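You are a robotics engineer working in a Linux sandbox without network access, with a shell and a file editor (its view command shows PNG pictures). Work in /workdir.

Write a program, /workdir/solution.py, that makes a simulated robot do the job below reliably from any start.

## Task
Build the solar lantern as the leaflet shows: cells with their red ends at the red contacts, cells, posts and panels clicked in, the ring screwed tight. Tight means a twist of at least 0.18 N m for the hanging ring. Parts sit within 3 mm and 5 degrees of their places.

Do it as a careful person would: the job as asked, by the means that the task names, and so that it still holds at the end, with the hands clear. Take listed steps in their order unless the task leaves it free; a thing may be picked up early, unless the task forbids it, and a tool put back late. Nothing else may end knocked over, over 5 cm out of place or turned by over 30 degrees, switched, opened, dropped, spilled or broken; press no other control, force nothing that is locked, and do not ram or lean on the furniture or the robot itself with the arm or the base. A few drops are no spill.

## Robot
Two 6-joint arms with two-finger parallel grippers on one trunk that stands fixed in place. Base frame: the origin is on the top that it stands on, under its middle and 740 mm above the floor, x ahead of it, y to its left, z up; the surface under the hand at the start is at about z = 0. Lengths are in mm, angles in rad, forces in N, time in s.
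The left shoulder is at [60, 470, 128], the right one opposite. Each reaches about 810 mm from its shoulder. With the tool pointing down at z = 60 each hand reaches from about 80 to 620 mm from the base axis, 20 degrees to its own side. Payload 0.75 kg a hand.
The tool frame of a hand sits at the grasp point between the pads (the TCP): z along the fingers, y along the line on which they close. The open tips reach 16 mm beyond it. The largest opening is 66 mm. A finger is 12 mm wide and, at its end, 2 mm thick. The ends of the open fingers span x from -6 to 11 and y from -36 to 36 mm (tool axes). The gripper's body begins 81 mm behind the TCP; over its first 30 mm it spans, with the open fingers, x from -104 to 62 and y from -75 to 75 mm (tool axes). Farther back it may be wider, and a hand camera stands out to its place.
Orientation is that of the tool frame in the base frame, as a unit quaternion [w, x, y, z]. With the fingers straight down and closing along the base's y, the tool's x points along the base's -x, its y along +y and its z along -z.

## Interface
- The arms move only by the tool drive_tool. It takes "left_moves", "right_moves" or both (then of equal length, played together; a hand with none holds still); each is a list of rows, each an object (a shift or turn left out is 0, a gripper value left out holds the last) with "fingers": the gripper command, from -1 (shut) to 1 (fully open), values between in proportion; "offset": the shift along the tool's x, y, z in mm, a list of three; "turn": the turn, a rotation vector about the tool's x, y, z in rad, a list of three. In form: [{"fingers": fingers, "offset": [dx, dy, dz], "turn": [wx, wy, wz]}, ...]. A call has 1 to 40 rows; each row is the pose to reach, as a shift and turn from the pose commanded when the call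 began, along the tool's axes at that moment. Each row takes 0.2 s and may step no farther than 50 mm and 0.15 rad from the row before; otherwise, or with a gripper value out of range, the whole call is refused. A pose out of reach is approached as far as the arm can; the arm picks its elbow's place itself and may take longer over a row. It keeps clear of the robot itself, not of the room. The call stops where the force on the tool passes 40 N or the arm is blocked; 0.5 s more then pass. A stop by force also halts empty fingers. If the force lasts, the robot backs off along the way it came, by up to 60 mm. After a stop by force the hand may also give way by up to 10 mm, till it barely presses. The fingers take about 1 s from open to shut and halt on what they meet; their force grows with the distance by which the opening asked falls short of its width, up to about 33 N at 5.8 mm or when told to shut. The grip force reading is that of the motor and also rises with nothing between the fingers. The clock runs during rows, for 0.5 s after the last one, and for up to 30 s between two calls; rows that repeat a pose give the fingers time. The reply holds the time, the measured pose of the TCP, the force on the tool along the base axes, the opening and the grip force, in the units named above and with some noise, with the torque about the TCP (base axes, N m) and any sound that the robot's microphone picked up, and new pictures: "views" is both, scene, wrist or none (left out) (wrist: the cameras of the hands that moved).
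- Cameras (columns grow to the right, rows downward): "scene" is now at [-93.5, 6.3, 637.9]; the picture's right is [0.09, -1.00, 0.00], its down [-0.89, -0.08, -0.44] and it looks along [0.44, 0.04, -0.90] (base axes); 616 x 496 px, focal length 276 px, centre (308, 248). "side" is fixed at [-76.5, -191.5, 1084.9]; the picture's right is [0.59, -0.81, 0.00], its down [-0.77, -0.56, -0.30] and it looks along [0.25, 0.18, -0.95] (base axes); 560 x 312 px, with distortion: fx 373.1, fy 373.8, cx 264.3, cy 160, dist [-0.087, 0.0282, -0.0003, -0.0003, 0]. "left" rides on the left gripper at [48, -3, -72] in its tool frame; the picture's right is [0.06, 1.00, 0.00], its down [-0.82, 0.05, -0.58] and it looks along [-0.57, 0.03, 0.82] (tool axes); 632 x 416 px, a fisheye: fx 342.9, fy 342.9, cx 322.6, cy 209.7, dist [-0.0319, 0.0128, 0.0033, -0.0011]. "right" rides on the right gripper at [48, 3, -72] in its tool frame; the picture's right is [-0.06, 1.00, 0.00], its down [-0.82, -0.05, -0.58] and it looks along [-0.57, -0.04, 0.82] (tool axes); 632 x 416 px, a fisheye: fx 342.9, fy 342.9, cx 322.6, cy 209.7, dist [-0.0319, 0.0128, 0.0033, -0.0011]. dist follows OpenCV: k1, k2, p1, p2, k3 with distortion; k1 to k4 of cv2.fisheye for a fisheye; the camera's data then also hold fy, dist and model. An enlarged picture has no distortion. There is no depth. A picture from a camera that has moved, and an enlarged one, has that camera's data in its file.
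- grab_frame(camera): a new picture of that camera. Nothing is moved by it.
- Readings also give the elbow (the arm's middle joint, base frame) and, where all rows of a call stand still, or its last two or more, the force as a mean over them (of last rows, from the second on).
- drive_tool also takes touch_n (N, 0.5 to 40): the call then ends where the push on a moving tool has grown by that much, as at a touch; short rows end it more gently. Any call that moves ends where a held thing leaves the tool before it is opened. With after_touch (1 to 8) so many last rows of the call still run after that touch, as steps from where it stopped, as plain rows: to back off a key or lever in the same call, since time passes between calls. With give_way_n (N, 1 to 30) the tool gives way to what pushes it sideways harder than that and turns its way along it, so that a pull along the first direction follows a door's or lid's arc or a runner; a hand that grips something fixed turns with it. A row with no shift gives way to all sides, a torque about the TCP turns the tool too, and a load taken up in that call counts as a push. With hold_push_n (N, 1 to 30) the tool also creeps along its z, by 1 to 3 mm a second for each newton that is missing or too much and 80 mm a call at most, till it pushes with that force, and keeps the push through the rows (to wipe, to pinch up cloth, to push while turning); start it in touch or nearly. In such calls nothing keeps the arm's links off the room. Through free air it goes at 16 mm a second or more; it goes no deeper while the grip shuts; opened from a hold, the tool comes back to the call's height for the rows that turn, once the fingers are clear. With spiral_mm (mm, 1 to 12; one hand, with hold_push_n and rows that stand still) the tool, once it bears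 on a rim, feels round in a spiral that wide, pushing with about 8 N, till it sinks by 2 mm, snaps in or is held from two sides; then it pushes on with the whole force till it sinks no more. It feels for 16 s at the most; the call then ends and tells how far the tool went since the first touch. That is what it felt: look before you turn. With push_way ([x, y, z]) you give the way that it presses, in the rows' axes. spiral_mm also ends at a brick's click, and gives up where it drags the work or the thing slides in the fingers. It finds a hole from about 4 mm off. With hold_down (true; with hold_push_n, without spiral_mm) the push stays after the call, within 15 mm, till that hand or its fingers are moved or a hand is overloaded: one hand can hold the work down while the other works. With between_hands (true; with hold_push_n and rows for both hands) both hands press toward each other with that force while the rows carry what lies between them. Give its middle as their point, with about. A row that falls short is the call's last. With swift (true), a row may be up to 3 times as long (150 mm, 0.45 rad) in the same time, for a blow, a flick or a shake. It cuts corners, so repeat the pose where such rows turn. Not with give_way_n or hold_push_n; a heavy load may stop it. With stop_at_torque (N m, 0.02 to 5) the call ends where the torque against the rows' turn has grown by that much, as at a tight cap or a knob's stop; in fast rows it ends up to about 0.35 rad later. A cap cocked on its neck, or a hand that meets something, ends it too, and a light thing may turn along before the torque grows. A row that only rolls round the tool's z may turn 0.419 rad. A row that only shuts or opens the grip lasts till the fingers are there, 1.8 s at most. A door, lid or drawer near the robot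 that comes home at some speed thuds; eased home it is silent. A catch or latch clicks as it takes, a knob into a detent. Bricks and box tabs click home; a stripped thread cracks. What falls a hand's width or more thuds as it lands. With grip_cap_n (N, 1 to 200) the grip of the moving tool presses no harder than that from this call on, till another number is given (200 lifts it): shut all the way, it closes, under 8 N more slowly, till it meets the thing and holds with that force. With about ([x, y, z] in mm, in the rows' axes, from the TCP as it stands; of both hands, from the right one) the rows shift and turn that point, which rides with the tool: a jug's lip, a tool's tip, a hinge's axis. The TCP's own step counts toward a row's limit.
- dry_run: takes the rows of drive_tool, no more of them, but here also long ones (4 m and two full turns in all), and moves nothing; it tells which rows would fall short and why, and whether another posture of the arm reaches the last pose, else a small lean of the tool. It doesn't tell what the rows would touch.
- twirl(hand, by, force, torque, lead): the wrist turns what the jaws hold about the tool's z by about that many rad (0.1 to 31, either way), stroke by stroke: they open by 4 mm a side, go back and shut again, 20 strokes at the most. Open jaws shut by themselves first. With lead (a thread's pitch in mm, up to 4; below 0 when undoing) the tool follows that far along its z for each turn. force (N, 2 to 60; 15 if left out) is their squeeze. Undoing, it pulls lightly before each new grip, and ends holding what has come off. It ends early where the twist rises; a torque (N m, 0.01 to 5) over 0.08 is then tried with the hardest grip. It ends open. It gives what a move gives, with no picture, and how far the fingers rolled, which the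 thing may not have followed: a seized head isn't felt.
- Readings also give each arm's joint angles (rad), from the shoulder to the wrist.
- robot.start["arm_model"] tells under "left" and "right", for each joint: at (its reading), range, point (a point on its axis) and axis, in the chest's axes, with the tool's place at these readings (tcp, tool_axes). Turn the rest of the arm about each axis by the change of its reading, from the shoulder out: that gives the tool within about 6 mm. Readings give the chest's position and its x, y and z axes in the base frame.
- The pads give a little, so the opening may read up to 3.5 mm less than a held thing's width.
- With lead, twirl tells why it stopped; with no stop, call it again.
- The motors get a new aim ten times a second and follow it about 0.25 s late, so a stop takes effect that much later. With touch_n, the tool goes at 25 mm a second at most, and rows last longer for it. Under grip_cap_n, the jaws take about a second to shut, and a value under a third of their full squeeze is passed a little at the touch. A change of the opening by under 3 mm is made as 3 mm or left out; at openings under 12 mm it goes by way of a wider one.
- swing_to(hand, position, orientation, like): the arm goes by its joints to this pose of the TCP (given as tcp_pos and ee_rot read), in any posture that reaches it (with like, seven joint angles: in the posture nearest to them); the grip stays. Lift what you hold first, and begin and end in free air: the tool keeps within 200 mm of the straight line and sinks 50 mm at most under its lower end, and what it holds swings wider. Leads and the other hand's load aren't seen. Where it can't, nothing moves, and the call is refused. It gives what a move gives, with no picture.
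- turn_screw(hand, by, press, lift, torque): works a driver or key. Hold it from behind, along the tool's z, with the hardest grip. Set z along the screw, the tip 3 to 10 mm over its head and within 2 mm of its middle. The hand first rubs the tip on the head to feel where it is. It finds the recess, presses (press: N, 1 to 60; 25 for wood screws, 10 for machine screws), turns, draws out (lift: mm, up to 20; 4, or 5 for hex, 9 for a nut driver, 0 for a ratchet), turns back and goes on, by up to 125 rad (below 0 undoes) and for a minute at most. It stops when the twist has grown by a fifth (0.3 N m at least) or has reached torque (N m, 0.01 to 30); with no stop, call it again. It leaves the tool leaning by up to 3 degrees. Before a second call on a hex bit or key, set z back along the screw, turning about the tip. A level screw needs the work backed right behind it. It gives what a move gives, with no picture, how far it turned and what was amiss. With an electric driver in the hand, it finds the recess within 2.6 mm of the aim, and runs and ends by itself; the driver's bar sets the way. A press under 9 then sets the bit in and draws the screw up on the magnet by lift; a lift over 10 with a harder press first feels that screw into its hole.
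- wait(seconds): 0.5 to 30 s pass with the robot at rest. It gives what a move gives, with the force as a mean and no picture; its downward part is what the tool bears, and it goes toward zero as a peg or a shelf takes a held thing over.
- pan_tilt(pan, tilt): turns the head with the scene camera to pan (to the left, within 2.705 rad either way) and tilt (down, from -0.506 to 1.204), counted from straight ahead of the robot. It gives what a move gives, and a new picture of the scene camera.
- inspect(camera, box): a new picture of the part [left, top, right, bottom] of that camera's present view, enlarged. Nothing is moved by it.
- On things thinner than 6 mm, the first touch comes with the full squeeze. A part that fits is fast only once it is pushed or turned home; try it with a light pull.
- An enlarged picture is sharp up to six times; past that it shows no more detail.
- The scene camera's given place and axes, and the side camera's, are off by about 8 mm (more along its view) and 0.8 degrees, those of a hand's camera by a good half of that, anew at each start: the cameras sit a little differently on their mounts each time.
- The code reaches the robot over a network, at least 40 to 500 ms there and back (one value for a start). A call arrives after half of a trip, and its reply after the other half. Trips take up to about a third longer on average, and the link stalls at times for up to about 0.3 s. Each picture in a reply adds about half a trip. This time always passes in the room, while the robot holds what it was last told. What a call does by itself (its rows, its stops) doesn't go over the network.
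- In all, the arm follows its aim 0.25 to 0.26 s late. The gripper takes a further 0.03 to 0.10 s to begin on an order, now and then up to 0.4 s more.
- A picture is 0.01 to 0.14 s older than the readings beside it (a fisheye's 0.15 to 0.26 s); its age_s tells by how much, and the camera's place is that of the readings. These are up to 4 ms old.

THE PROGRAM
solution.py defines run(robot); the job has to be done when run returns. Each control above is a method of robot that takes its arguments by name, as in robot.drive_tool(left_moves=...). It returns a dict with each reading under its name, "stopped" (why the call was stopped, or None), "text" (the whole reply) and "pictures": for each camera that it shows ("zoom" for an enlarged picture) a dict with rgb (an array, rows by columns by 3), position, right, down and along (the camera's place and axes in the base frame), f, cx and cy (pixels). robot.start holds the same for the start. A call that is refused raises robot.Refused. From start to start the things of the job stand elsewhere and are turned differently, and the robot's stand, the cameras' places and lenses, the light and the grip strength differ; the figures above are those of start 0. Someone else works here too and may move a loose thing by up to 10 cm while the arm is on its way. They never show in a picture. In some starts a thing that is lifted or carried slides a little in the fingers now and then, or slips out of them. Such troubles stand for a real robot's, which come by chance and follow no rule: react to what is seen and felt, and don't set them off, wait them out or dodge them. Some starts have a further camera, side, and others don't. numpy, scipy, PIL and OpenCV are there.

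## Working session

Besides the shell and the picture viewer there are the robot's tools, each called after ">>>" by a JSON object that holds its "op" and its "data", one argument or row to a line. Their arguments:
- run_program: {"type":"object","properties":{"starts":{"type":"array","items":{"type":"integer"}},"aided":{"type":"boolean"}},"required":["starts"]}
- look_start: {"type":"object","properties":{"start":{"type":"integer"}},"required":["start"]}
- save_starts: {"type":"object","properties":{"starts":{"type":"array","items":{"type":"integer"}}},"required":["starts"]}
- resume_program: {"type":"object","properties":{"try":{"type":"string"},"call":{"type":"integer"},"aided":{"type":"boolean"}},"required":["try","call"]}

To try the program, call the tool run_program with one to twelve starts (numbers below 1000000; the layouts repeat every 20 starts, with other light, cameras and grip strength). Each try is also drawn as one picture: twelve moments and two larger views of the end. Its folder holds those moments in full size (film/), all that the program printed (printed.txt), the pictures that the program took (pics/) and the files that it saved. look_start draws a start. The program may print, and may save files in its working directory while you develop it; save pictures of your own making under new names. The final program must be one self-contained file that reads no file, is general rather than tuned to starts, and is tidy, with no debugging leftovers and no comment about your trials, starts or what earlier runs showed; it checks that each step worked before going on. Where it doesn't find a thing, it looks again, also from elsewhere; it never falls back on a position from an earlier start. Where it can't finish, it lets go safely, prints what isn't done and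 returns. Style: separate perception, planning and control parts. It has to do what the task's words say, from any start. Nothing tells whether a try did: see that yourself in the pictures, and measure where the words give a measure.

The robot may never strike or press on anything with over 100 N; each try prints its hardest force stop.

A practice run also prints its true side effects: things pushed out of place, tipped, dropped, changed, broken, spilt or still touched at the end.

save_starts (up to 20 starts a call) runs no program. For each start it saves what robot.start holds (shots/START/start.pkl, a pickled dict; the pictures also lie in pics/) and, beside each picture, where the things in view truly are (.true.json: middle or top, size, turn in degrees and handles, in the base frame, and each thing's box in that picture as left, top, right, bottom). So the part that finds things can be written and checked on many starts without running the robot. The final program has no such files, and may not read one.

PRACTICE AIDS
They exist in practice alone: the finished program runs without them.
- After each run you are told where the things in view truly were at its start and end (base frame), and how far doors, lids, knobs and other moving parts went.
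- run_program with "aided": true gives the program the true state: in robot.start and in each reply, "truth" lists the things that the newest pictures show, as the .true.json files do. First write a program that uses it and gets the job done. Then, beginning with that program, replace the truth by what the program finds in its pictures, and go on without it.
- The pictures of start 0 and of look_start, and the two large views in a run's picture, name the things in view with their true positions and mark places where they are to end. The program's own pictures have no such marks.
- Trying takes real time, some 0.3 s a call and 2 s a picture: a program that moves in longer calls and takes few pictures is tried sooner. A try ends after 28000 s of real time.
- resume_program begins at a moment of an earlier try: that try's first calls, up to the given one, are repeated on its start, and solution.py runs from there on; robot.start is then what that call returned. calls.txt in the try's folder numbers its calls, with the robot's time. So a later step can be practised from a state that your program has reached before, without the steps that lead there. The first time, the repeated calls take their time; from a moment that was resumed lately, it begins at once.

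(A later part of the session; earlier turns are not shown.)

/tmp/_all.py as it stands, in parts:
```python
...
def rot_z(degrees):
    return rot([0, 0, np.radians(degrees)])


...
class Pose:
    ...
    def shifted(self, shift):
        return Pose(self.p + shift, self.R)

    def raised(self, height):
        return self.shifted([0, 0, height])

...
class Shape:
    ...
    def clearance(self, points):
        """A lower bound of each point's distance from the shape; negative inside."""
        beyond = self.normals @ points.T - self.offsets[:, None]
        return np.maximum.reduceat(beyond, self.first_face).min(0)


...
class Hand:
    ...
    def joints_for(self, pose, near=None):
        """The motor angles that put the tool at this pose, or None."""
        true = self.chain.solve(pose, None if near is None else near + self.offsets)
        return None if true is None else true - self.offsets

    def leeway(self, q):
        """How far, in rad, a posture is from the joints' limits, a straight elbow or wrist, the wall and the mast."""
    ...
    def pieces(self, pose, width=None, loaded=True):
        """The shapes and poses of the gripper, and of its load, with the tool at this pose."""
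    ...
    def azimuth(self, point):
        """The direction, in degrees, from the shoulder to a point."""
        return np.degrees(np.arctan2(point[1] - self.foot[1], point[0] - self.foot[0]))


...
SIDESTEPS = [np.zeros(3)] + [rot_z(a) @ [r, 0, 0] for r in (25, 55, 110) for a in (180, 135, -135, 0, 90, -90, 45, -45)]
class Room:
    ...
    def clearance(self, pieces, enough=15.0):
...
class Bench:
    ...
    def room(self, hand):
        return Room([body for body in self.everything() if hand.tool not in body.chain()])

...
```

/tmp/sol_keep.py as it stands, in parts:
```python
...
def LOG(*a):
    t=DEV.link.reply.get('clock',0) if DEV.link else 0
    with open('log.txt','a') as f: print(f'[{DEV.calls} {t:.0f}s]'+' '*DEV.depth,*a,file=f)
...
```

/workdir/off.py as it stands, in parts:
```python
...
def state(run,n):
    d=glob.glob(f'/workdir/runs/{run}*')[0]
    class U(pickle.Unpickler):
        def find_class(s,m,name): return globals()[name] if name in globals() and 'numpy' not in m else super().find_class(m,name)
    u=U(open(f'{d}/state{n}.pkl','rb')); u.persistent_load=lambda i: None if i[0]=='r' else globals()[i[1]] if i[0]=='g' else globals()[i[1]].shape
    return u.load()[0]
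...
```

```bash
cd /workdir && cat src/c_track.py
```

```text
# ---------------------------------------------------------------- perception: fitting shapes to pictures

OPPONENT = np.array([[1 / 3, 1 / 3, 1 / 3], [1.3, -1.3, 0], [-0.65, -0.65, 1.3]]).T
SLIDE = 26


def tone(rgb):
    """Log brightness and two log colour ratios."""
    return np.log(np.maximum(rgb, 0) + 25.0) @ OPPONENT


class View:
    """A picture and the frame of the camera that took it."""

    def __init__(self, picture, camera):
        self.camera = camera
        self.rgb = np.asarray(picture["rgb"], np.float32)
        self.height, self.width = self.rgb.shape[:2]
        self.f = float(picture["f"])
        self.centre = np.array([picture["cx"], picture["cy"]]) - 0.5
        self.dist = np.array(picture["dist"]) if picture.get("model") == "fisheye" else None
        self.smooth = cv2.GaussianBlur(self.rgb, (0, 0), 0.7)
        self.halved, self.gradients = None, {}

    def coarser(self, level):
        """The same view at 1 / 2 ** level of its size."""
        if level == 0:
            return self
        if self.halved is None:
            half = self.halved = copy.copy(self)
            half.smooth = cv2.pyrDown(self.smooth)
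            half.height, half.width = half.smooth.shape[:2]
            half.f, half.centre, half.gradients = self.f / 2, self.centre / 2, {}
        return self.halved.coarser(level - 1)

    def slopes(self, scale):
        """The gradients of the three tones in the picture shrunk by scale, with a blank border."""
        if scale not in self.gradients:
            small = cv2.resize(self.smooth, None, fx=1 / scale, fy=1 / scale, interpolation=cv2.INTER_AREA)
            tones = cv2.GaussianBlur(tone(small).astype(np.float32), (0, 0), 0.8)
            slopes = np.dstack([cv2.Sobel(tones, cv2.CV_32F, *order) / 3 for order in ((1, 0), (0, 1))])
            self.gradients[scale] = np.pad(slopes, ((SLIDE, SLIDE + 2), (SLIDE, SLIDE + 2), (0, 0)))
        return self.gradients[scale]

    def project(self, points):
        return self.project_local(self.camera.pose.inv()(np.atleast_2d(points)))

    def project_local(self, points):
        if self.dist is None:
            return points[:, :2] / np.maximum(points[:, 2:], 1.0) * self.f + self.centre
        off_axis = np.hypot(points[:, 0], points[:, 1]) + 1e-9
        angle = np.arctan2(off_axis, points[:, 2])
        bent = angle * np.polyval(np.r_[self.dist[::-1], 1], np.minimum(angle, 1.4) ** 2)
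        return points[:, :2] * (bent / off_axis * self.f)[:, None] + self.centre

    def rays(self, pixels):
        xy = (np.atleast_2d(pixels) - self.centre) / self.f
        if self.dist is None:
            return unit(np.c_[xy, np.ones(len(xy))]) @ self.camera.pose.R.T
        bent = np.hypot(xy[:, 0], xy[:, 1]) + 1e-9
        angle = bent
        for _ in range(6):
            angle = bent / np.polyval(np.r_[self.dist[::-1], 1], angle ** 2)
        return np.c_[xy * (np.sin(angle) / bent)[:, None], np.cos(angle)] @ self.camera.pose.R.T

    def on_level(self, pixels, z):
        """Where the rays through these pixels meet the level z."""
        rays, eye = self.rays(pixels), self.camera.pose.p
        return eye + rays * ((z - eye[2]) / rays[:, 2:])

    def scale(self, body):
        """Pixels to the millimetre, at a body."""
        return self.f / np.linalg.norm(body.centre - self.camera.pose.p)

    def inside(self, pixels, margin=0):
        return ((pixels >= margin) & (pixels < [self.width - 1 - margin, self.height - 1 - margin])).all(-1)

    def colours(self, pixels):
        grid = np.asarray(pixels, np.float32).reshape(len(pixels), -1, 2)
        return cv2.remap(self.smooth, grid, None, cv2.INTER_LINEAR, borderMode=cv2.BORDER_REPLICATE)


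def cast(bodies, eye, rays):
    """What each ray meets first: its distance, expected tone, the tone's spread and the body."""
    on_table = -rays[:, 2:] * (600 + eye[2]) > eye[2]
    paint = np.where(on_table, PAINTS["table"], PAINTS["room"]).astype(float)
    depth, upward, met = np.full(len(rays), np.inf), np.ones(len(rays)), np.full(len(rays), -1)
    for index, body in enumerate(bodies):
        pose = body.pose
        reach, normal, solid = body.shape.cast(pose.inv()(eye), rays @ pose.R)
        first = reach < depth
        if first.any():
            depth[first], met[first] = reach[first], index
            upward[first] = normal[first] @ pose.R[2]
            paint[first] = np.array([PAINTS[s.paint] for s in body.shape.solids])[solid[first]]
    shade = 0.66 + 0.34 * np.maximum(upward, -0.3)
    return depth, tone(paint[:, :3] * shade[:, None]), paint[:, 3], met


class Outline:
    """Points on the edges of one body that a view should show, with the contrast expected there."""

    def __init__(self, view, body, others, spacing=5.0):
        self.view, self.body = view, body
        shape, pose, eye = body.shape, body.pose, view.camera.pose.p
        facing = shape.normals @ pose.inv()(eye) > shape.offsets
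        one, two = facing[shape.edges[:, 2]], facing[shape.edges[:, 3]]
        edges = shape.edges[np.where(shape.edges[:, 4], one != two, one | two)]
        corners = view.project(pose(shape.vertices))
        lengths = np.minimum(np.linalg.norm(corners[edges[:, 0]] - corners[edges[:, 1]], axis=1), 900)
        ends = np.cumsum(np.r_[0, lengths])
        marks = np.arange(spacing / 2, ends[-1], spacing)
        index = np.searchsorted(ends, marks, side="right") - 1
        self.ends, self.share = edges[index, :2], ((marks - ends[index]) / lengths[index])[:, None]
        start, finish = shape.vertices[self.ends[:, 0]], shape.vertices[self.ends[:, 1]]
        self.points = start + (finish - start) * self.share
        self.pixels = view.project(pose(self.points))
        along = unit(view.project(pose(self.points + 0.1 * unit(finish - start))) - self.pixels)
        self.normals = along[:, ::-1] * [1, -1]
        world = pose(self.points)
        self.keep(view.inside(self.pixels, 4) & (view.camera.pose.inv()(world)[:, 2] > 10) & (world[:, 2] > shape.rack))

        bodies = [body] + [b for b in others if b is not body]
        sight = pose(self.points) - eye
        self.depth = np.linalg.norm(sight, axis=1)
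        self.keep(cast(bodies, eye, unit(sight))[0] > self.depth - 0.7)
        sides = [cast(bodies, eye, view.rays(self.pixels + self.normals * step)) for step in (-1.2, 1.2)]
        self.tones = np.stack([side[1] for side in sides], 1)
        self.spread = np.stack([side[2] for side in sides], 1)
        self.contrast = self.tones[:, 1] - self.tones[:, 0]
        clear = np.linalg.norm(self.contrast, axis=1) > 0.09
        clear |= (self.spread.max(1) > 1.5) & (sides[0][3] != sides[1][3])
        for depth, _, _, met in sides:
            clear &= (met == 0) | (depth > self.depth - 4)
        self.keep(clear)

    def __len__(self):
        return len(self.points)

    def keep(self, mask):
        for name, value in list(vars(self).items()):
            if isinstance(value, np.ndarray):
                setattr(self, name, value[mask])

    def search(self, reach):
        """Find the likeliest edges of the picture across each point, up to reach pixels away."""
        steps = np.arange(-reach - 3, reach + 4)
        line = self.pixels[:, None] + self.normals[:, None] * steps[:, None]
        along = (self.normals[:, ::-1] * [1, -1])[:, None]
        profile = sum(self.view.colours(line + along * shift) for shift in (-1.5, 0, 1.5)) / 3
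        steep = np.linalg.norm((profile[:, 2:] - profile[:, :-2]) @ OPPONENT, axis=2)
        left, middle, right = steep[:, 1:-3], steep[:, 2:-2], steep[:, 3:-1]
        offsets = steps[3:-3] + 0.5 * (right - left) / np.maximum(2 * middle - left - right, 1e-3)
        tones = tone(profile)
        before, after = tones[:, 1:-5], tones[:, 5:-1]
        change = after - before
        size = np.linalg.norm(change, axis=2)
        wanted = np.linalg.norm(self.contrast, axis=1)[:, None]
        agree = (change * unit(self.contrast)[:, None]).sum(2) / (size + 1e-9)
        unsure = (self.spread.max(1) > 1.5)[:, None] & (wanted < 0.45)
        agree = np.where(unsure, np.maximum(np.abs(agree), 0.7), agree)
        worth = np.clip((agree - 0.3) / 0.55, 0, 1) * np.clip(size / (0.05 + 0.25 * wanted), 0, 1) ** 2
        for side, seen in enumerate((before, after)):
            miss = (seen - self.tones[:, side, None]) / (self.spread[:, side, None, None] * [0.55, 0.65, 0.6])
            worth = worth / (1 + (miss ** 2).sum(2) ** 2 / 4)
        worth *= (middle > left) & (middle >= right) & (middle > 2.5) & self.view.inside(line[:, 3:-3], 2)
        best = np.argsort(-worth, axis=1)[:, :4]
        self.worth = np.take_along_axis(worth, best, 1)
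        self.offsets = np.take_along_axis(offsets, best, 1)

    def match(self, sigma):
        """How far each point lies from its edge, and how much that counts."""
        moved = ((self.view.project(self.body.pose(self.points)) - self.pixels) * self.normals).sum(1)
        miss = self.offsets - moved[:, None]
        weight = self.worth * np.exp(-0.5 * (miss / sigma) ** 2)
        total = weight.sum(1)
        return (weight * miss).sum(1) / (total + 1e-12), total / (total + 0.15)

    def jacobian(self, nodes, normals=None):
        """Pixels across the edge for each twist of each free frame."""
        normals = self.normals if normals is None else normals
        world = self.body.pose(self.points)
        here = self.view.project(world)
        slope = np.stack([((self.view.project(world + 0.05 * axis) - here) * normals).sum(1) / 0.05
                          for axis in np.eye(3)], 1)
        carriers, holders = self.body.chain(), self.view.camera.chain()
        J = np.zeros((len(world), 6 * len(nodes)))
        for i, node in enumerate(nodes):
            sign = (node in carriers) - (node in holders)
            if sign:
                pose = node.pose
                J[:, 6 * i:6 * i + 6] = sign * np.c_[slope @ pose.R, np.cross(world - pose.p, slope) @ pose.R]
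        return J

    def noise(self):
        """Pixel error of one point, widened since neighbours err together."""
        return 2.5 * np.hypot(0.4, 0.1 * self.view.f / self.depth)

    def trust(self):
        """Bold edges count more than faint creases."""
        return np.clip(np.linalg.norm(self.contrast, axis=1) / 0.5, 0.3, 1.3)

    def borne_out(self):
        """Which of the points lie on a fitting edge."""
        return self.match(np.hypot(1.0, 0.3 * self.view.f / self.depth)[:, None])[1] > 0.5

    def support(self):
        return float(np.average(self.borne_out(), weights=self.trust())) if len(self) else 0.0


def spread(xy=0.0, z=0.0, lean=0.0, yaw=0.0):
    """Standard deviations (mm, degrees) of a frame along and about its own axes."""
    return np.r_[np.ones(2) * xy, z, np.radians(np.r_[np.ones(2) * lean, yaw])] + 1e-5


class Fit:
    """Moves free frames so that the shapes' edges fall on the pictures' edges."""

    def __init__(self, free, others):
        self.nodes = list(free)
        self.others = others
        self.priors = [node.local for node in self.nodes]
        self.stiffness = 1 / np.concatenate([free[node] for node in self.nodes]) ** 2
        self.outlines = []
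        self.covariance = np.diag(1 / self.stiffness)

    def state(self):
        return [node.local for node in self.nodes]

    def restore(self, state):
        for node, local in zip(self.nodes, state):
            node.local = local

    def drift(self):
        return np.concatenate([prior.twist_to(node.local) for prior, node in zip(self.priors, self.nodes)])

    def step(self, rows):
        H, g = np.diag(self.stiffness), -self.stiffness * self.drift()
        for J, miss, weight in rows:
            H += J.T @ (J * weight[:, None])
            g += J.T @ (miss * weight)
        self.covariance = np.linalg.inv(H)
        for node, twist in zip(self.nodes, (self.covariance @ g).reshape(-1, 6)):
            node.local = node.local.nudged(twist)

    def trace(self, sights, spacing):
        outlines = [Outline(view, body, self.others, spacing) for view, bodies in sights for body in bodies]
        return [outline for outline in outlines if len(outline)]

    def refine(self, sights, play=1.0, finest=True):
        """sights pairs each view with the bodies to fit in it; play is how far off they may be, in mm."""
        passes = [play / 2 ** i for i in range(8) if i == 0 or play / 2 ** i > 0.45]
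        for error in passes[:None if finest else 3]:
            self.outlines, reaches = [], []
            for view, bodies in sights:
                for body in bodies:
                    pixels = error * view.scale(body)
                    level = int(np.clip(np.ceil(np.log2(pixels / 6)), 0, 3))
                    for outline in self.trace([(view.coarser(level), [body])], 3.0 if level else 4.5):
                        reaches.append(int(np.clip(1.5 * pixels / 2 ** level + 1, 3, 14)))
                        outline.search(reaches[-1])
                        self.outlines.append(outline)
            jacobians = [outline.jacobian(self.nodes) for outline in self.outlines]
            for share in np.linspace(1, 0, 7):
                rows = []
                for outline, J, reach in zip(self.outlines, jacobians, reaches):
                    sigma = 0.9 * (reach / 1.8) ** share
                    miss, weight = outline.match(sigma)
                    rows.append((J, miss, weight * outline.trust() / (outline.noise() ** 2 + sigma ** 2)))
                self.step(rows)
        return self

    def support(self, bodies=None, view=None):
        """Share and number of the traced points that the pictures bear out; of some bodies or one view, if those are named."""
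        chosen = [o for o in self.outlines if (bodies is None or o.body in bodies) and (view is None or o.view.camera is view.camera)]
        found = sum(o.support() * len(o) for o in chosen)
        return found / max(1, sum(map(len, chosen))), found

    def merit(self, view):
        """A view's support, marked down if it rests on few points. Edges count alike, whichever way they run."""
        outlines = [o for o in self.outlines if o.view.camera is view.camera]
        traced = sum((o.normals.T * o.trust()) @ o.normals for o in outlines) + 2 * np.eye(2)
        found = sum((o.normals.T * o.trust() * o.borne_out()) @ o.normals for o in outlines) + np.zeros((2, 2))
        count = self.support(view=view)[1]
        return np.trace(np.linalg.solve(traced, found)) / 2 * count / (count + 40)

    def strain(self):
        """The farthest drift of a free frame, in standard deviations."""
        return np.abs(self.drift() * np.sqrt(self.stiffness)).max()

    def shifts(self, view, bodies, reach, count):
        """Slide the bodies' outline over the picture: its best shifts and their scores."""
        scale = max(1.0, reach / SLIDE)
        outlines = self.trace([(view, bodies)], 2.5 * scale + 2)
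        if sum(map(len, outlines)) < 8:
            return outlines, []
        r = int(reach / scale + 1e-6)
        slopes = view.slopes(scale)[SLIDE - r:, SLIDE - r:]
        score = np.zeros((2 * r + 1, 2 * r + 1), np.float32)
        for o in outlines:
            wanted = np.linalg.norm(o.contrast, axis=1)
            filters = (o.normals[:, :, None] * unit(o.contrast)[:, None]).reshape(-1, 6).astype(np.float32)
            for (u, v), mix, size in zip(np.round((o.pixels + 0.5) / scale - 0.5).astype(int), filters, wanted):
                window = slopes[v:v + 2 * r + 1, u:u + 2 * r + 1]
                score += np.clip(window @ mix / (0.04 + 0.35 * size), -0.2, 1) * min(1.0, 0.3 + size)
        score /= sum(map(len, outlines)) + 10
        rows, columns = np.nonzero(score == cv2.dilate(score, np.ones((5, 5), np.uint8)))
        best = np.argsort(-score[rows, columns])[:count]
        return outlines, [(score[rows[i], columns[i]], (np.array([columns[i], rows[i]]) - r) * scale) for i in best]

    def follow(self, outlines, shift):
        """Move the free frames so that the outlines shift by so many pixels."""
        count = sum(map(len, outlines))
        for _ in range(3):
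            rows = []
            for o in outlines:
                miss = o.pixels + shift - o.view.project(o.body.pose(o.points))
                for axis in range(2):
                    J = o.jacobian(self.nodes, np.tile(np.eye(2)[axis], (len(o), 1)))
                    rows.append((J, miss[:, axis], np.full(len(o), 1.0 / count)))
            self.step(rows)

    def acquire(self, view, bodies, reach, variants=(), tries=3, play=5.0):
        """Search widely. Each variant is a frame and a twist to try on it first."""
        start, found = self.state(), []
        for node, twist in [(self.nodes[0], np.zeros(6))] + list(variants):
            self.restore(start)
            node.local = node.local.nudged(twist)
            outlines, peaks = self.shifts(view, bodies, reach, 2)
            found += [(score, shift, outlines, self.state()) for score, shift in peaks]
        best, priors = (-1, start), self.priors
        for _, shift, outlines, state in sorted(found, key=lambda entry: -entry[0])[:tries]:
            self.restore(state)
            self.priors = state
            self.follow(outlines, shift)
            self.priors = priors
            self.refine([(view, bodies)], play, finest=False)
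            share, count = self.support()
            merit = share * np.sqrt(count) * np.exp(-0.01 * (self.stiffness * self.drift() ** 2).sum())
            if merit > best[0]:
                best = merit, self.state()
        self.restore(best[1])
        return self.refine([(view, bodies)])


def edge_evidence(view, points, sign):
    """For each point of a line that leads out of a thing, how likely it lies on an edge that no bolder edge comes before.

    With a sign, only edges count at which the picture gets brighter (1) or darker (-1)."""
    pixels = view.project(points)
    along = unit(np.gradient(pixels, axis=0))
    aside = along[:, None, ::-1] * [1, -1] * np.array([-1.0, 0, 1])[:, None]
    before, after = (tone(view.colours((pixels + along * step)[:, None] + aside).mean(1)) for step in (-1.5, 1.5))
    boldness = np.linalg.norm(after - before, axis=1) * view.inside(pixels, 3)
    size = sign * (after - before)[:, 0] * view.inside(pixels, 3) if sign else boldness
    peaks = np.flatnonzero((size == maximum_filter1d(size, 13)) & (size > 0.012))
    passed = np.maximum.accumulate(boldness)[np.maximum(peaks - 15, 0)]
    worth = 5 * size[peaks] / (size[peaks] + 0.03) / (1 + (passed / 0.2) ** 4)
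    return (worth - 0.5 * ((np.arange(len(size))[:, None] - peaks) / 4) ** 2).max(1, initial=0)


def match_ends(view, pane, frame):
    """Seen edge-on, a pane shows little but its ends and a bright bevel.

    Shifts and swings the frame that carries it, within the pane's plane, till these lie on edges of the picture."""
    half, blunt = np.sign(pane.pose.inv()(view.camera.pose.p)[0]) * (pane.shape.vertices[:, 0].max() - np.array([0, 0.75]))
    marks = frame.pose.inv()(pane.pose([[half, 0, 3], [half, 0, 80], [blunt, 0, 83], [-blunt, 0, 83]]))
    # Places in the plane are complex numbers: the frame's z, and its x.
    places, eye = marks @ [1j, 0, 1], frame.pose.inv()(view.camera.pose.p) @ [1j, 0, 1]
    onward = np.sign(np.angle((places[3] - eye) / (places[1] - eye)))
    grid = np.arange(-12, 12, 0.25), np.arange(-8, 16, 0.5), np.arange(-0.3, 0.3, 0.004)
    x, z, swing = np.meshgrid(*grid, indexing="ij", sparse=True)
    score = -1.2 * sum(np.log1p(value ** 2 / 2) for value in (x / 3, z / 1, swing / 0.012))
    for mark, place, sign, outward in zip(marks, places, (0, -1, 1, 0), onward * np.array([-1, -1, -1, 1])):
        angles = np.arange(-0.25, 0.25, 0.0007)
        line = eye + (place - eye) * np.exp(1j * outward * angles)
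        evidence = edge_evidence(view, frame.pose(np.c_[line.imag, np.full(len(line), mark[1]), line.real]), sign)
        moved = place * np.exp(1j * swing) + z + 1j * x
        score = score + np.interp(outward * np.angle((moved - eye) / (place - eye)), angles, evidence, 0, 0)
    x, z, swing = (values[i] for values, i in zip(grid, np.unravel_index(score.argmax(), score.shape)))
    frame.local = frame.local.nudged([x, 0, z, 0, swing, 0])
```

```bash
cd /workdir && cat src/b_kit.py; cat off.py; cat f.sh
```

```text
# ---------------------------------------------------------------- the kit's parts and the gripper

# Red, green, blue of a face turned up, and how freely its look may vary.
PAINTS = {
    "table": (112, 120, 126, 1.6), "room": (140, 140, 135, 2.5), "slate": (85, 97, 108, 1.0),
    "green": (54, 138, 79, 1.45), "white": (208, 213, 212, 1.0), "hole": (75, 78, 78, 1.4),
    "yellow": (226, 215, 45, 1.5), "ochre": (130, 120, 15, 1.4), "gold": (205, 170, 40, 1.2),
    "red": (205, 50, 48, 1.2), "teal": (63, 165, 168, 1.35), "black": (42, 42, 41, 1.0),
    "frost": (250, 255, 255, 1.2), "grey": (150, 158, 156, 1.2), "paper": (225, 222, 210, 1.2),
    "mirror": (175, 175, 172, 1.3), "steel": (150, 155, 152, 2.0), "thread": (205, 203, 203, 1.6),
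    "rust": (170, 75, 50, 1.8), "solar": (62, 55, 72, 1.6), "groove": (22, 22, 22, 1.0),
    "casing": (62, 60, 58, 1.0), "sheen": (158, 166, 172, 2.5),
}
SIDES = (-1, 1)
ROD_TOP = 160.0
TRAY_TOP = 8.0
HOOP = np.array([0, 0, 31.3])   # the middle of the ring's hoop
FINGERTIP = np.array([2.0, 0.0, 16.0])
PINCH = Pose([2.0, 0.0, 10.0])
WIDEST = 66.0
MAST = Pose([22, 0, 0], rot_y(-13))


def taper(lower, upper, paint, **options):
    return Solid(oblong(*lower), oblong(*upper), paint, **options)


def spot(radius, z, paint):
    return drum(radius, (z, z + 0.05), paint, corners=20, rims=(False, True))


def base_shape():
    solids = [block(both(56), both(46), (0, 5), "green"),
              drum(3, (3, 145), "steel", corners=16, rims=(False, False)),
              drum(3, (145, ROD_TOP - 1.2), "thread", corners=16, rims=(False, False)),
              drum(3, (ROD_TOP - 1.2, ROD_TOP), "thread", 2, corners=16, rims=(False, True)),
              block(both(11), (-48, -46), (9, 19), "black", seen=False)]
    for s in SIDES:
        end, side = (s * 56, s * 52.9), (s * 46, s * 42.9)
        solids += [block(end, both(46), (0, 25.7), "green"), block(both(56), side, (0, 25.7), "green"),
                   taper((end, both(46), 25.7), ((s * 56, s * 53.9), both(46), 27.1), "green"),
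                   taper((both(56), side, 25.7), (both(56), (s * 46, s * 43.9), 27.1), "green")]
        for y in (-21, 21):
            xs, ys = (s * 33.2, s * 34.8), (y - 7, y + 7)
            solids += [block(xs, ys, (5, 18), "rust" if s > 0 else "green"),
                       taper((xs, ys, 18), ((s * 33.75, xs[1]), ys, 19.2), "red" if s > 0 else "frost")]
            solids += [block((s * 23, s * 25), (y + t * 9.5, y + t * 12.5), (5, 17), "green") for t in SIDES]
    return Shape(solids)


def cell_shape():
    lying = Pose(R=rot_y(90))
    return Shape([drum(9, (-32.5, 24.3), "teal", at=lying), drum(9, (24.3, 31.3), "red", at=lying)])


def deck_shape():
    sockets = [block(both(4.4), both(4.4), (16, 16.05), "hole", at=flat(s * 46, t * 36), rims=(False, True))
               for s in SIDES for t in SIDES]
    return Shape([block(both(56), both(46), (4, 16), "white"), drum(13, (16, 28), "white"), spot(3.7, 28, "hole"),
                  block(both(52), both(42), (0, 4), "white", seen=False)] + sockets)


def column_shape():
    strips = [block((10, 12.6), both(2.2), (7.5, 49), "gold", at=flat(0, 0, 0, a)) for a in range(0, 360, 45)]
    return Shape([drum(12, (0, 56), "grey"), spot(3.9, 56, "hole")] + strips)


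def cone_shape():
    return Shape([drum(23, (0, 13.9), "sheen", rims=(False, False)),
                  drum(23, (13.9, 14), "mirror", rims=(False, True)), spot(3.7, 14, "black")])


def post_shape():
    solids = [block(both(3), both(3), (8, 93), "groove"), block(both(4), both(4), (0, 8), "black")]
    for s in SIDES:
        for t in SIDES:
            rib = (s * 1.9, s * 6), (t * 1.9, t * 6)
            solids += [block(*rib, (8, 90), "black"),
                       taper((*rib, 90), ((s * 3.55, s * 6), (t * 3.55, t * 6), 93), "black")]
    return Shape(solids)


def pane_shape(width):
    full, blunt = (both(width / 2), both(1.5)), (both(width / 2 - 0.75), both(0.75))
    return Shape([block(*full, (3, 80), "frost"), taper((*full, 80), (*blunt, 83), "frost", smooth=True, rims=(False, "soft")),
                  taper((*blunt, 0), (*full, 3), "frost", smooth=True, rims=("soft", False))], rack=24)


def roof_shape():
    return Shape([block(both(60), both(50), (5.5, 10.6), "yellow"), drum(13, (10.6, 23), "yellow"), spot(3.7, 23, "ochre")])


def seal_shape():
    return Shape([drum(11, (0, 8), "red"), spot(3.7, 8, "hole")])


def ring_shape():
    section = circle(4, 0, 12) + [14.9, 0, 0]
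    turns = [section @ rot_y(a).T + HOOP for a in np.linspace(0, 360, 19)]
    hoop = [Solid(a, b, "black", smooth=True, rims=(False, False)) for a, b in zip(turns, turns[1:])]
    return Shape(hoop + [drum(11, (0, 14), "black")])


def panel_shape():
    return Shape([block(both(45), both(13), (0, 5), "solar")])


def leaflet_shape():
    return Shape([block((0, 2), both(214), (0, 296), "paper", at=Pose(R=rot_y(35)))])


def foot_shape():
    return Shape([drum(110, (0, 11), "casing", corners=8, at=flat(0, 0, 0, 22.5)),
                  drum(68, (11, 80), "casing", corners=16), drum(58, (80, 160), "casing", corners=12),
                  block((-190, -70), both(55), (0, 70), "casing")])


def mast_shape():
    return Shape([drum(48, (0, 12), "grey", at=Pose(MAST.p), corners=12), block(both(20), both(20), (0, 450), "casing", at=MAST)])


def finger_shape(side):
    def section(back, xs):
        return oblong(xs, (side * 0.07 * back, side * (1.3 + 0.38 * back)), FINGERTIP[2] - back)

    tip, middle, knuckle = section(0, (-3.1, 7.0)), section(34, (-13, 14.8)), section(60, (-27, 31))
    return Shape([Solid(tip, middle, "black", rims=(True, False)), Solid(middle, knuckle, "black", seen=False),
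                  block((-27, 31), (side * 4, side * 26), (-44, -77), "black", seen=False)])


def palm_shape():
    boxes = [(both(22), both(75), (-77, -110)), (both(30), both(30), (-110, -215)),
             ((-50, -107), both(22), (-103, -152))]
    bracket = taper(((-20, -22), both(12), -81), ((-20, -90), both(12), -106), "black", seen=False)
    return Shape([block(*box, "black", seen=False) for box in boxes] + [bracket])


def lens_shape():
    return Shape([block(both(9), both(9), (-17, 0), "black", seen=False)])


def snag_shape():
    return Shape([block(both(4), both(22), (FINGERTIP[2] - 3, FINGERTIP[2]), "black", seen=False)])


def hand_down(yaw, tilt=0.0):
    """Fingers down, the camera on the side named by yaw, the wrist leaning that way by tilt."""
    return rot_z(yaw) @ rot_y(tilt) @ rot_x(180)


def grip(x, z, yaw=0.0, tilt=0.0):
    """The tool's pose in a part's frame: fingertips at height z, and x along yaw from its middle."""
    R = hand_down(yaw, tilt)
    return Pose(rot_z(yaw) @ [x, 0, z] - R @ FINGERTIP, R)


def turns(step):
    return [rot_z(a) for a in np.arange(0, 360, step)]


def leaning(x, z, tilts, yaws=(0,)):
    """Grips x off a part's middle, on either side, with the wrist leaning outward and the lowest fingertip corner at z."""
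    return [grip(s * x, z + 5 * np.sin(np.radians(tilt)), yaw, s * tilt)
            for yaw in yaws for tilt in tilts for s in (SIDES if x or tilt else (1,))]


def lying(height, middle, turns):
    """Poses of a toppled part, whose axis has its middle at some height over the work top."""
    return [Pose([0, 0, height], R) @ Pose([0, 0, -middle]) for R in turns]


@dataclass(eq=False)
class Kind:
    name: str
    shape: Shape
    key: str            # the paint by which it is spotted
    period: float       # it looks the same after a turn by so many degrees; 0 if it is round
    rest: float         # height of its frame as it waits on a tray
    width: float = 0.0  # across the grip
    grips: list = field(default_factory=list)
    alike: tuple = ()   # turns in its own frame that make no difference to the build
    entry: float = 0.0  # height over its seat at which it first meets the lantern
    marks: tuple = ()   # the kinds of part by which its seat is sighted
    click: float = 0.0  # the hardest push, in N, that its click fit may take; 0 if it has none
    hover: float = 10.0  # height over its entry from which it is sighted
    proud: float = 2.5  # height over its seat at which it may stop when lowered
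    spare: list = field(default_factory=list)   # grips for where the usual ones won't do
    falls: list = field(default_factory=list)   # its poses when it has toppled
    sideways: list = field(default_factory=list)    # grips from above for when it has toppled
    match: float = 0.42     # how well a picture has to match it for it to count as found
    swing: float = 1.0      # how prone it is to swing between the fingers
    wobble: float = 0.0     # by how many degrees it may lean about its length as it waits
    stand: float = 0.0  # height of its frame on the bare work top; None if it would topple there

    @property
    def upright(self):
        return [] if self.stand is None else [flat(0, 0, self.stand)]


LEAFLET = Kind("leaflet", leaflet_shape(), "paper", 180, 12)
BASE = Kind("base", base_shape(), "green", 360, 1, 6, leaning(0, 144, (0, 20), range(0, 180, 45)), turns(360), stand=1)
CELL = Kind("cell", cell_shape(), "teal", 360, 20, 18, leaning(10, -4.5, [23], (0, 180)),
            [rot_x(a) for a in (0, -4, 4)], 14, [BASE], click=34, proud=7, stand=9,
            spare=leaning(0, -4, (0, 20), (0, 180)) + leaning(16, -4, [0], (0, 180)) + leaning(24, -4, (0, 12), (0, 180)))
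DECK = Kind("deck", deck_shape(), "white", 180, 8, 26, [grip(-2, 19.5, yaw, 29) for yaw in range(0, 360, 30)],
            turns(180), ROD_TOP - 27, [BASE])
COLUMN = Kind("LED column", column_shape(), "gold", 45, 8, 25, leaning(0, 36, (0, 12)), turns(45), ROD_TOP - 51, [BASE, DECK],
              hover=15, spare=leaning(-4, 26, (40, 50), (0, 15, 30)), falls=lying(12, 28, [rot_y(90)]),
              sideways=leaning(-5, 23, (90, 70), (0, 15, 30)))
CONE = Kind("mirror cone", cone_shape(), "mirror", 0, 8, 46, leaning(0, 3, (0, 12)), turns(30), ROD_TOP - 107, [BASE, DECK, COLUMN])
POST = Kind("post", post_shape(), "black", 90, 9, 12, leaning(0, 73, (0, 12)), turns(90), 8, [DECK], click=22, hover=22,
            proud=4, spare=leaning(-1, 52, (40, 50)), falls=lying(6, 46, [rot_y(90), rot_y(-90)]),
            sideways=[grip for z in (42, 20, 70) for grip in leaning(-2, z, (90, 65, 115))])
PANE = dict(alike=turns(180), entry=85, marks=[DECK, POST], hover=15, proud=14, match=0.74, wobble=2, stand=None)
WIDE_PANE = Kind("wide pane", pane_shape(85), "frost", 180, 8, 3,
                 [grip(x, 69, 0, tilt) for x, tilt in ((8, 3), (14, 7), (22, 14), (24, -8))], **PANE)
NARROW_PANE = Kind("narrow pane", pane_shape(65), "frost", 180, 8, 3,
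                   [grip(x, 60, 0, tilt) for x, tilt in ((0, 0), (8, 12), (14, -8))], **PANE)
PANES = (WIDE_PANE, NARROW_PANE)
ROOF = Kind("roof", roof_shape(), "yellow", 180, 8, 26, leaning(0, 14, (0, 12), range(0, 180, 30)), turns(180),
            ROD_TOP - 118.2, [BASE, DECK, POST])
SEAL = Kind("seal", seal_shape(), "red", 0, 8, 22, leaning(0, 2, (0, 15)), turns(30), ROD_TOP - 141.2, [BASE, ROOF], swing=0.05)
RING = Kind("ring", ring_shape(), "black", 180, 8, 8, [grip(2, 24)], turns(180), ROD_TOP - 153.2, [BASE, ROOF, SEAL],
            proud=3.8, spare=leaning(0, 34, (15, 22)) + [flat(s * 14.9, 0) @ side for s in SIDES for side in leaning(-2, 26, [45], [90])],
            falls=lying(11.2, 14, [rot_x(102), rot_x(-102)]),
            sideways=[Pose(HOOP, rot_y(a)) @ flat(14.9, 0) @ side
                      for a in (0, -60, -120, 180) for side in leaning(-2, -5, (68, 90, 112), [90])])
PANEL = Kind("solar panel", panel_shape(), "solar", 180, 16, 26, leaning(30, 1, (0, 10, 20)) + leaning(38, 1, (0, 10)),
             turns(180), 2, [ROOF], click=34, proud=7)
ON_THE_ROD = (DECK, COLUMN, CONE, ROOF, SEAL)

# The leaflet's steps: each part and its seat in the base's frame.
STEPS = ([(CELL, flat(0, y, 14.6)) for y in (21, -21)]
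         + [(DECK, flat(0, 0, 23)), (COLUMN, flat(0, 0, 51)), (CONE, flat(0, 0, 107))]
         + [(POST, flat(s * 46, t * 36, 30.6)) for s in (1, -1) for t in (1, -1)]
         + [(WIDE_PANE, flat(0, t * 36, 39)) for t in (1, -1)]
         + [(NARROW_PANE, flat(s * 46, 0, 39, 90)) for s in (1, -1)]
         + [(ROOF, flat(0, 0, 118.2)), (SEAL, flat(0, 0, 141.2)), (RING, flat(0, 0, 154))]
         + [(PANEL, flat(0, y, 128.8)) for y in (31, -31)])
"""offline: exec this, then job=state('019',15)"""
import sys,os,glob; sys.path.insert(0,'/workdir')
exec(open('/workdir/dev.py').read())
_keep=(Fit.refine,Fit.acquire,find_parts,match_ends)
exec(open('/workdir/z_dev.py').read()); Fit.refine,Fit.acquire,find_parts,match_ends=_keep
def state(run,n):
    d=glob.glob(f'/workdir/runs/{run}*')[0]
    class U(pickle.Unpickler):
        def find_class(s,m,name): return globals()[name] if name in globals() and 'numpy' not in m else super().find_class(m,name)
    u=U(open(f'{d}/state{n}.pkl','rb')); u.persistent_load=lambda i: None if i[0]=='r' else globals()[i[1]] if i[0]=='g' else globals()[i[1]].shape
    return u.load()[0]
def snap(path):
    class U(pickle.Unpickler):
        def find_class(s,m,name): return globals()[name] if name in globals() and 'numpy' not in m else super().find_class(m,name)
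    u=U(open(path,'rb')); u.persistent_load=lambda i: None if i[0]=='r' else globals()[i[1]] if i[0]=='g' else globals()[i[1]].shape
    return u.load()
Bench.track=_track; Fit.merit=_merit; Bench.fit_lantern=_fl
def pics(run,a,b,bench,cam=None):
    d=glob.glob(f'/workdir/runs/{run}*')[0]; out=[]; cam=cam or bench.scene
    for f in sorted(glob.glob(f'{d}/pics/*.png')):
        if a<=int(os.path.basename(f).split('_')[0])<=b:
            j=json.load(open(f[:-3]+'json')); j.setdefault('f',j.get('fx')); 
            out.append(View(dict(j,rgb=np.array(Image.open(f).convert('RGB'))*cam.gain),cam.body))
    return out
#!/bin/bash
# f.sh RUN FROM TO  : log between "=== STEP FROM " and "=== STEP TO "
awk -v a="=== STEP $2 " -v b="=== STEP $3 " 'index($0,a)&&!f{f=1;print;next} f&&index($0,b){print;exit} f{print}' /workdir/runs/$1*/log.txt | sed 's/; scene.*//; s/  */ /g; s/ [0-9]*s\]/]/; s/\[ /[/g; s/ Room//; s/refine/R/; s/droop\[[^]]*\]//' | grep -v "${4:-XXXX}" | cut -c1-${W:-190}
```

```bash
cd /workdir && cat > t_esc.py <<'EOF'
exec(open('/workdir/off.py').read()); LOG=lambda *a:None
job=state('049_start106','2r1'); b=job.bench
for h in b.hands:
    print(h.side,h.tool.pose.p.round(1),h.q.round(2),h.width,h.leeway(h.q), h.tool.pose.R[:,2].round(2))
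h=b.hands[0]; room=b.room(h)
print(b.base.pose.p,b.base.pose.yaw)
pose=h.tool.pose
for dz in (0,10,20,30,40,60):
    row=[]
    for aside in SIDESTEPS:
        above=pose.shifted(rot_z(h.azimuth(pose.p))@aside).raised(dz)
        q=h.joints_for(above,h.q)
        row.append('%5.2f/%3.0f'%(h.leeway(q),room.clearance(h.pieces(above))))
    print(dz,' '.join(row[:18]))
EOF
python3 t_esc.py; W=150 ./f.sh 049_start106 1 2 'R ' | head -60
```

```text
left [192.5 -13.6  63.6] [ 1.34  1.03  0.5  -0.12  2.09 -0.06] 42.8 0.03238114458811853 [-0.02  0.44 -0.9 ]
right [ 338.8 -423.2  240.5] [ 0.17 -0.25  1.8   0.02  1.6  -0.01] 66.0 0.2503048579900866 [-0. -0. -1.]
[206.47  26.6    0.9 ] -81.19374674526932
0  0.03/ 14  0.15/ -2  0.12/ -2  0.12/  8 -1.00/ 15  0.03/  6  0.02/ 15 -1.00/ 15 -1.00/ 15  0.23/ -7  0.19/  4  0.18/ 11 -1.00/ 15  0.03/ 11 -0.01/ 15 -1.00/ 15 -1.00/ 15  0.29/  2
10  0.02/  9  0.14/ -2  0.11/ -1  0.11/  8 -1.00/ 15  0.02/  9  0.00/ 15 -1.00/ 15 -1.00/ 15  0.23/ -7  0.19/  4  0.18/ 10 -1.00/ 15  0.01/ 11 -0.04/ 15 -1.00/ 15 -1.00/ 15  0.30/  3
20 -0.01/ 15  0.13/ -2  0.11/  1  0.10/  8 -1.00/ 15 -0.00/ 10 -0.03/ 15 -1.00/ 15 -1.00/ 15  0.22/ -7  0.18/  4  0.17/ 11 -1.00/ 15 -0.02/ 15 -1.00/ 15 -1.00/ 15 -1.00/ 15  0.31/  8
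30 -0.07/ 12  0.12/ -2  0.10/ 10  0.09/  7 -1.00/ 15 -0.05/ 12 -1.00/ 15 -1.00/ 15 -1.00/ 15  0.22/ -7  0.17/  4  0.16/ 10 -1.00/ 15 -1.00/ 14 -1.00/ 15 -1.00/ 15 -1.00/ 15  0.31/  8
40 -1.00/ 15  0.11/ -2  0.08/ 12  0.08/  7 -1.00/ 15 -1.00/ 15 -1.00/ 15 -1.00/ 15 -1.00/ 15  0.21/ -6  0.16/  4  0.15/ 12 -1.00/ 15 -1.00/ 13 -1.00/ 15 -1.00/ 15 -1.00/ 15  0.32/ 12
60 -1.00/ 14  0.08/ -2  0.03/ 12  0.02/ 10 -1.00/ 15 -1.00/ 15 -1.00/ 15 -1.00/ 15 -1.00/ 15  0.19/ -5  0.14/  4  0.13/ 13 -1.00/ 15 -1.00/ 14 -1.00/ 15 -1.00/ 15 -1.00/ 15  0.32/ 14
[152] === STEP 1 call 152 real 496 setbacks 0
[152] > install cell (0.0,-21.0,14.6 y0.0 l0.0)
[152] > fetch cell (0.0,-21.0,14.6 y0.0 l0.0)
[152] > take cell Grasp
[152] > grasp cell Grasp
[153] < travel (45.4,301.2,72.6 y91.0 l156.9) miss [1.1 -0.98 1.35][-0. -0.28 0.02] F[1.2 -1.1 3.6] w42.8
[154] > locate left cell
[157] track cell [69, 70] 0.98/326 0.00/0 => 0.5 -0.2 0.5 |0.0 -0.5 0.1
[157] < locate 0.73 
[159] < slide (46.9,310.5,50.3 y91.0 l157.3) miss [-0.94 1.8 -0.75][0.4 0.04 0.44] F[-1. -3.3 0.6] w29.6
[160] < slide (48.2,318.1,31.8 y91.0 l157.3) miss [0.02 -0.85 -0.35][-0.21 -0.15 -0.12] F[-0.6 -1. 3. ] w29.6
[162] < slide (48.5,319.4,42.5 y90.9 l167.6) miss [-0.25 0.6 0.54][0.4 0.18 0.1 ] F[-0.6 -5.5 -1.5] w16.7
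[163] < slide (48.2,300.6,42.5 y90.9 l167.6) miss [1.28 -0.46 -0.49][-0.14 -0.04 -0.15] F[-1.5 5.7 -1.1] w16.7
[164] < slide (48.2,300.6,62.5 y91.0 l157.4) miss [-0.33 1.79 0.94][-0.23 -0.08 -0.19] F[-0.3 5.3 -2.1] w16.7
[164] > check_grip left
[167] track cell [71, 72] 0.98/312 0.00/0 => -0.5 0.1 0.0 |1.9 0.7 0.7
[167] < fetch left 
[167] > insert left (0.0,-21.0,14.6 y0.0 l0.0)
[168] < travel (187.7,4.9,51.5 y99.7 l157.7) miss [0.29 1.2 1.33][0.09 -0.1 -0.08] F[2.9 -16.3 -1.7] w16.7 load(-1.2,-20.5,39.9 y-0.1 l0.1)
[168] > enter left (0.0,-21.0,14.6 y0.0 l0.0)
[168] > size_up left (0.0,-21.0,14.6 y0.0 l0.0)
[168] > check_grip left
[171] track cell [73, 74] 0.96/299 0.94/48 => 0.4 -0.0 -0.3 |0.7 -3.8 1.1
[175] < slide (188.3,2.6,51.1 y101.0 l154.7) miss [-0.44 0.96 2.09][0.18 -0.16 -0.01] F[-3.2 16.9 -0.9] w16.7 load(1.0,-21.0,41.8 y-0.0 l1.2)
[176] < slide (188.3,2.6,51.1 y101.0 l154.7) miss [-0.53 -2.04 -0.18][-0.04 0.02 -0.09] F[-4. 16. -2.1] w16.7 load(4.0,-21.6,39.5 y-0.1 l1.4)
[177] < slide (188.3,2.6,51.1 y101.0 l154.7) miss [0.25 -0.19 -0.13][-0.34 0.17 0.07] F[4.1 -18.3 -2.1] w16.7 load(2.4,-20.6,39.4 y0.1 l1.7)
[178] < dip (187.9,4.5,39.6 y101.0 l153.3) 7 miss [0.6 -1.86 9.96]  F[-0.2 -1.3 2.5] w16.7 load(1.8,-20.6,38.6 y0.0 l1.4)
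[182] < dip (188.1,4.4,39.7 y100.9 l153.3) 3.50 miss [-0.67 1.06 2.65]  F[-3.6 16.7 -1.2] w16.7 load(-1.2,-21.5,31.2 y0.1 l0.2)
[183] < dip (188.1,4.4,39.7 y100.9 l153.3) -4.50 miss [-0.49 0.94 -2.28]  F[-2.9 9.2 1.3] w16.7 load(-1.1,-21.3,26.3 y-0.3 l0.5)
[184] < dip (188.1,4.4,39.7 y100.9 l153.3) -7 miss [-0.15 0.06 -3.36]  F[-2.3 12.2 1.7] w16.7 load(-0.1,-21.1,25.2 y-0.0 l0.5)
[184] < enter True 
[184] > lower left (0.0,-21.0,14.6 y0.0 l0.0)
[185] < slide (188.1,4.4,22.7 y100.9 l153.3) miss [0.07 -0.53 8.03][0.07 0.13 0.16] F[0.9 0.4 9.9] w16.7 load(0.5,-21.1,19.7 y0.2 l0.1)
[186] < relax F[0.5 -1.9 -2.7] w16.7 load(0.5,-21.0,19.2 y0.2 l0.1)
[189] < lower True 
[189] < insert (0.0,-21.0,14.6 y0.0 l0.0) 
[189] > fasten left (0.0,-21.0,14.6 y0.0 l0.0)
[189] > press_home left 34
[190] < press int64 13.32 F[-2.5 10.5 7.8] w16.7 load(0.1,-21.3,18.2 y0.1 l0.1)
[191] < press int64 16.09 F[-2.9 10.2 12.1] w16.7 load(0.1,-21.2,15.9 y0.1 l0.2)
[192] < press int64 22.34 F[-2.3 1. 22.2] w16.7 load(0.3,-21.1,15.7 y0.1 l0.2)
[193] CALL drive_tool None ['heard: snap']
[193] < press int64 29.23 F[-4. 16.2 24. ] w16.7 load(0.5,-21.1,15.7 y0.1 l0.1)
[194] < relax F[2.5 -7. -0.3] w16.7 load(0.5,-21.1,15.5 y0.2 l0.1)
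[194] > let_go left base (0.0,-21.0,14.6 y0.0 l0.0)
[196] < slide (191.4,-13.8,63.0 y101.3 l153.5) miss [0.94 0.72 1.01][0.02 0.21 -0.26] F[-4.8 18.1 -1. ] w20.7
[197] > secure cell
[197] clicks 2
[197] TRUE base (201.0,29.0,0.0 y-81.0 l0.0) lantern cell [-0. -19.] z6.0 y1 t3; lantern cell [-1. 22.] z5.0 y0 t6
[197] === STEP 2 call 197 real 543 setbacks 0
```

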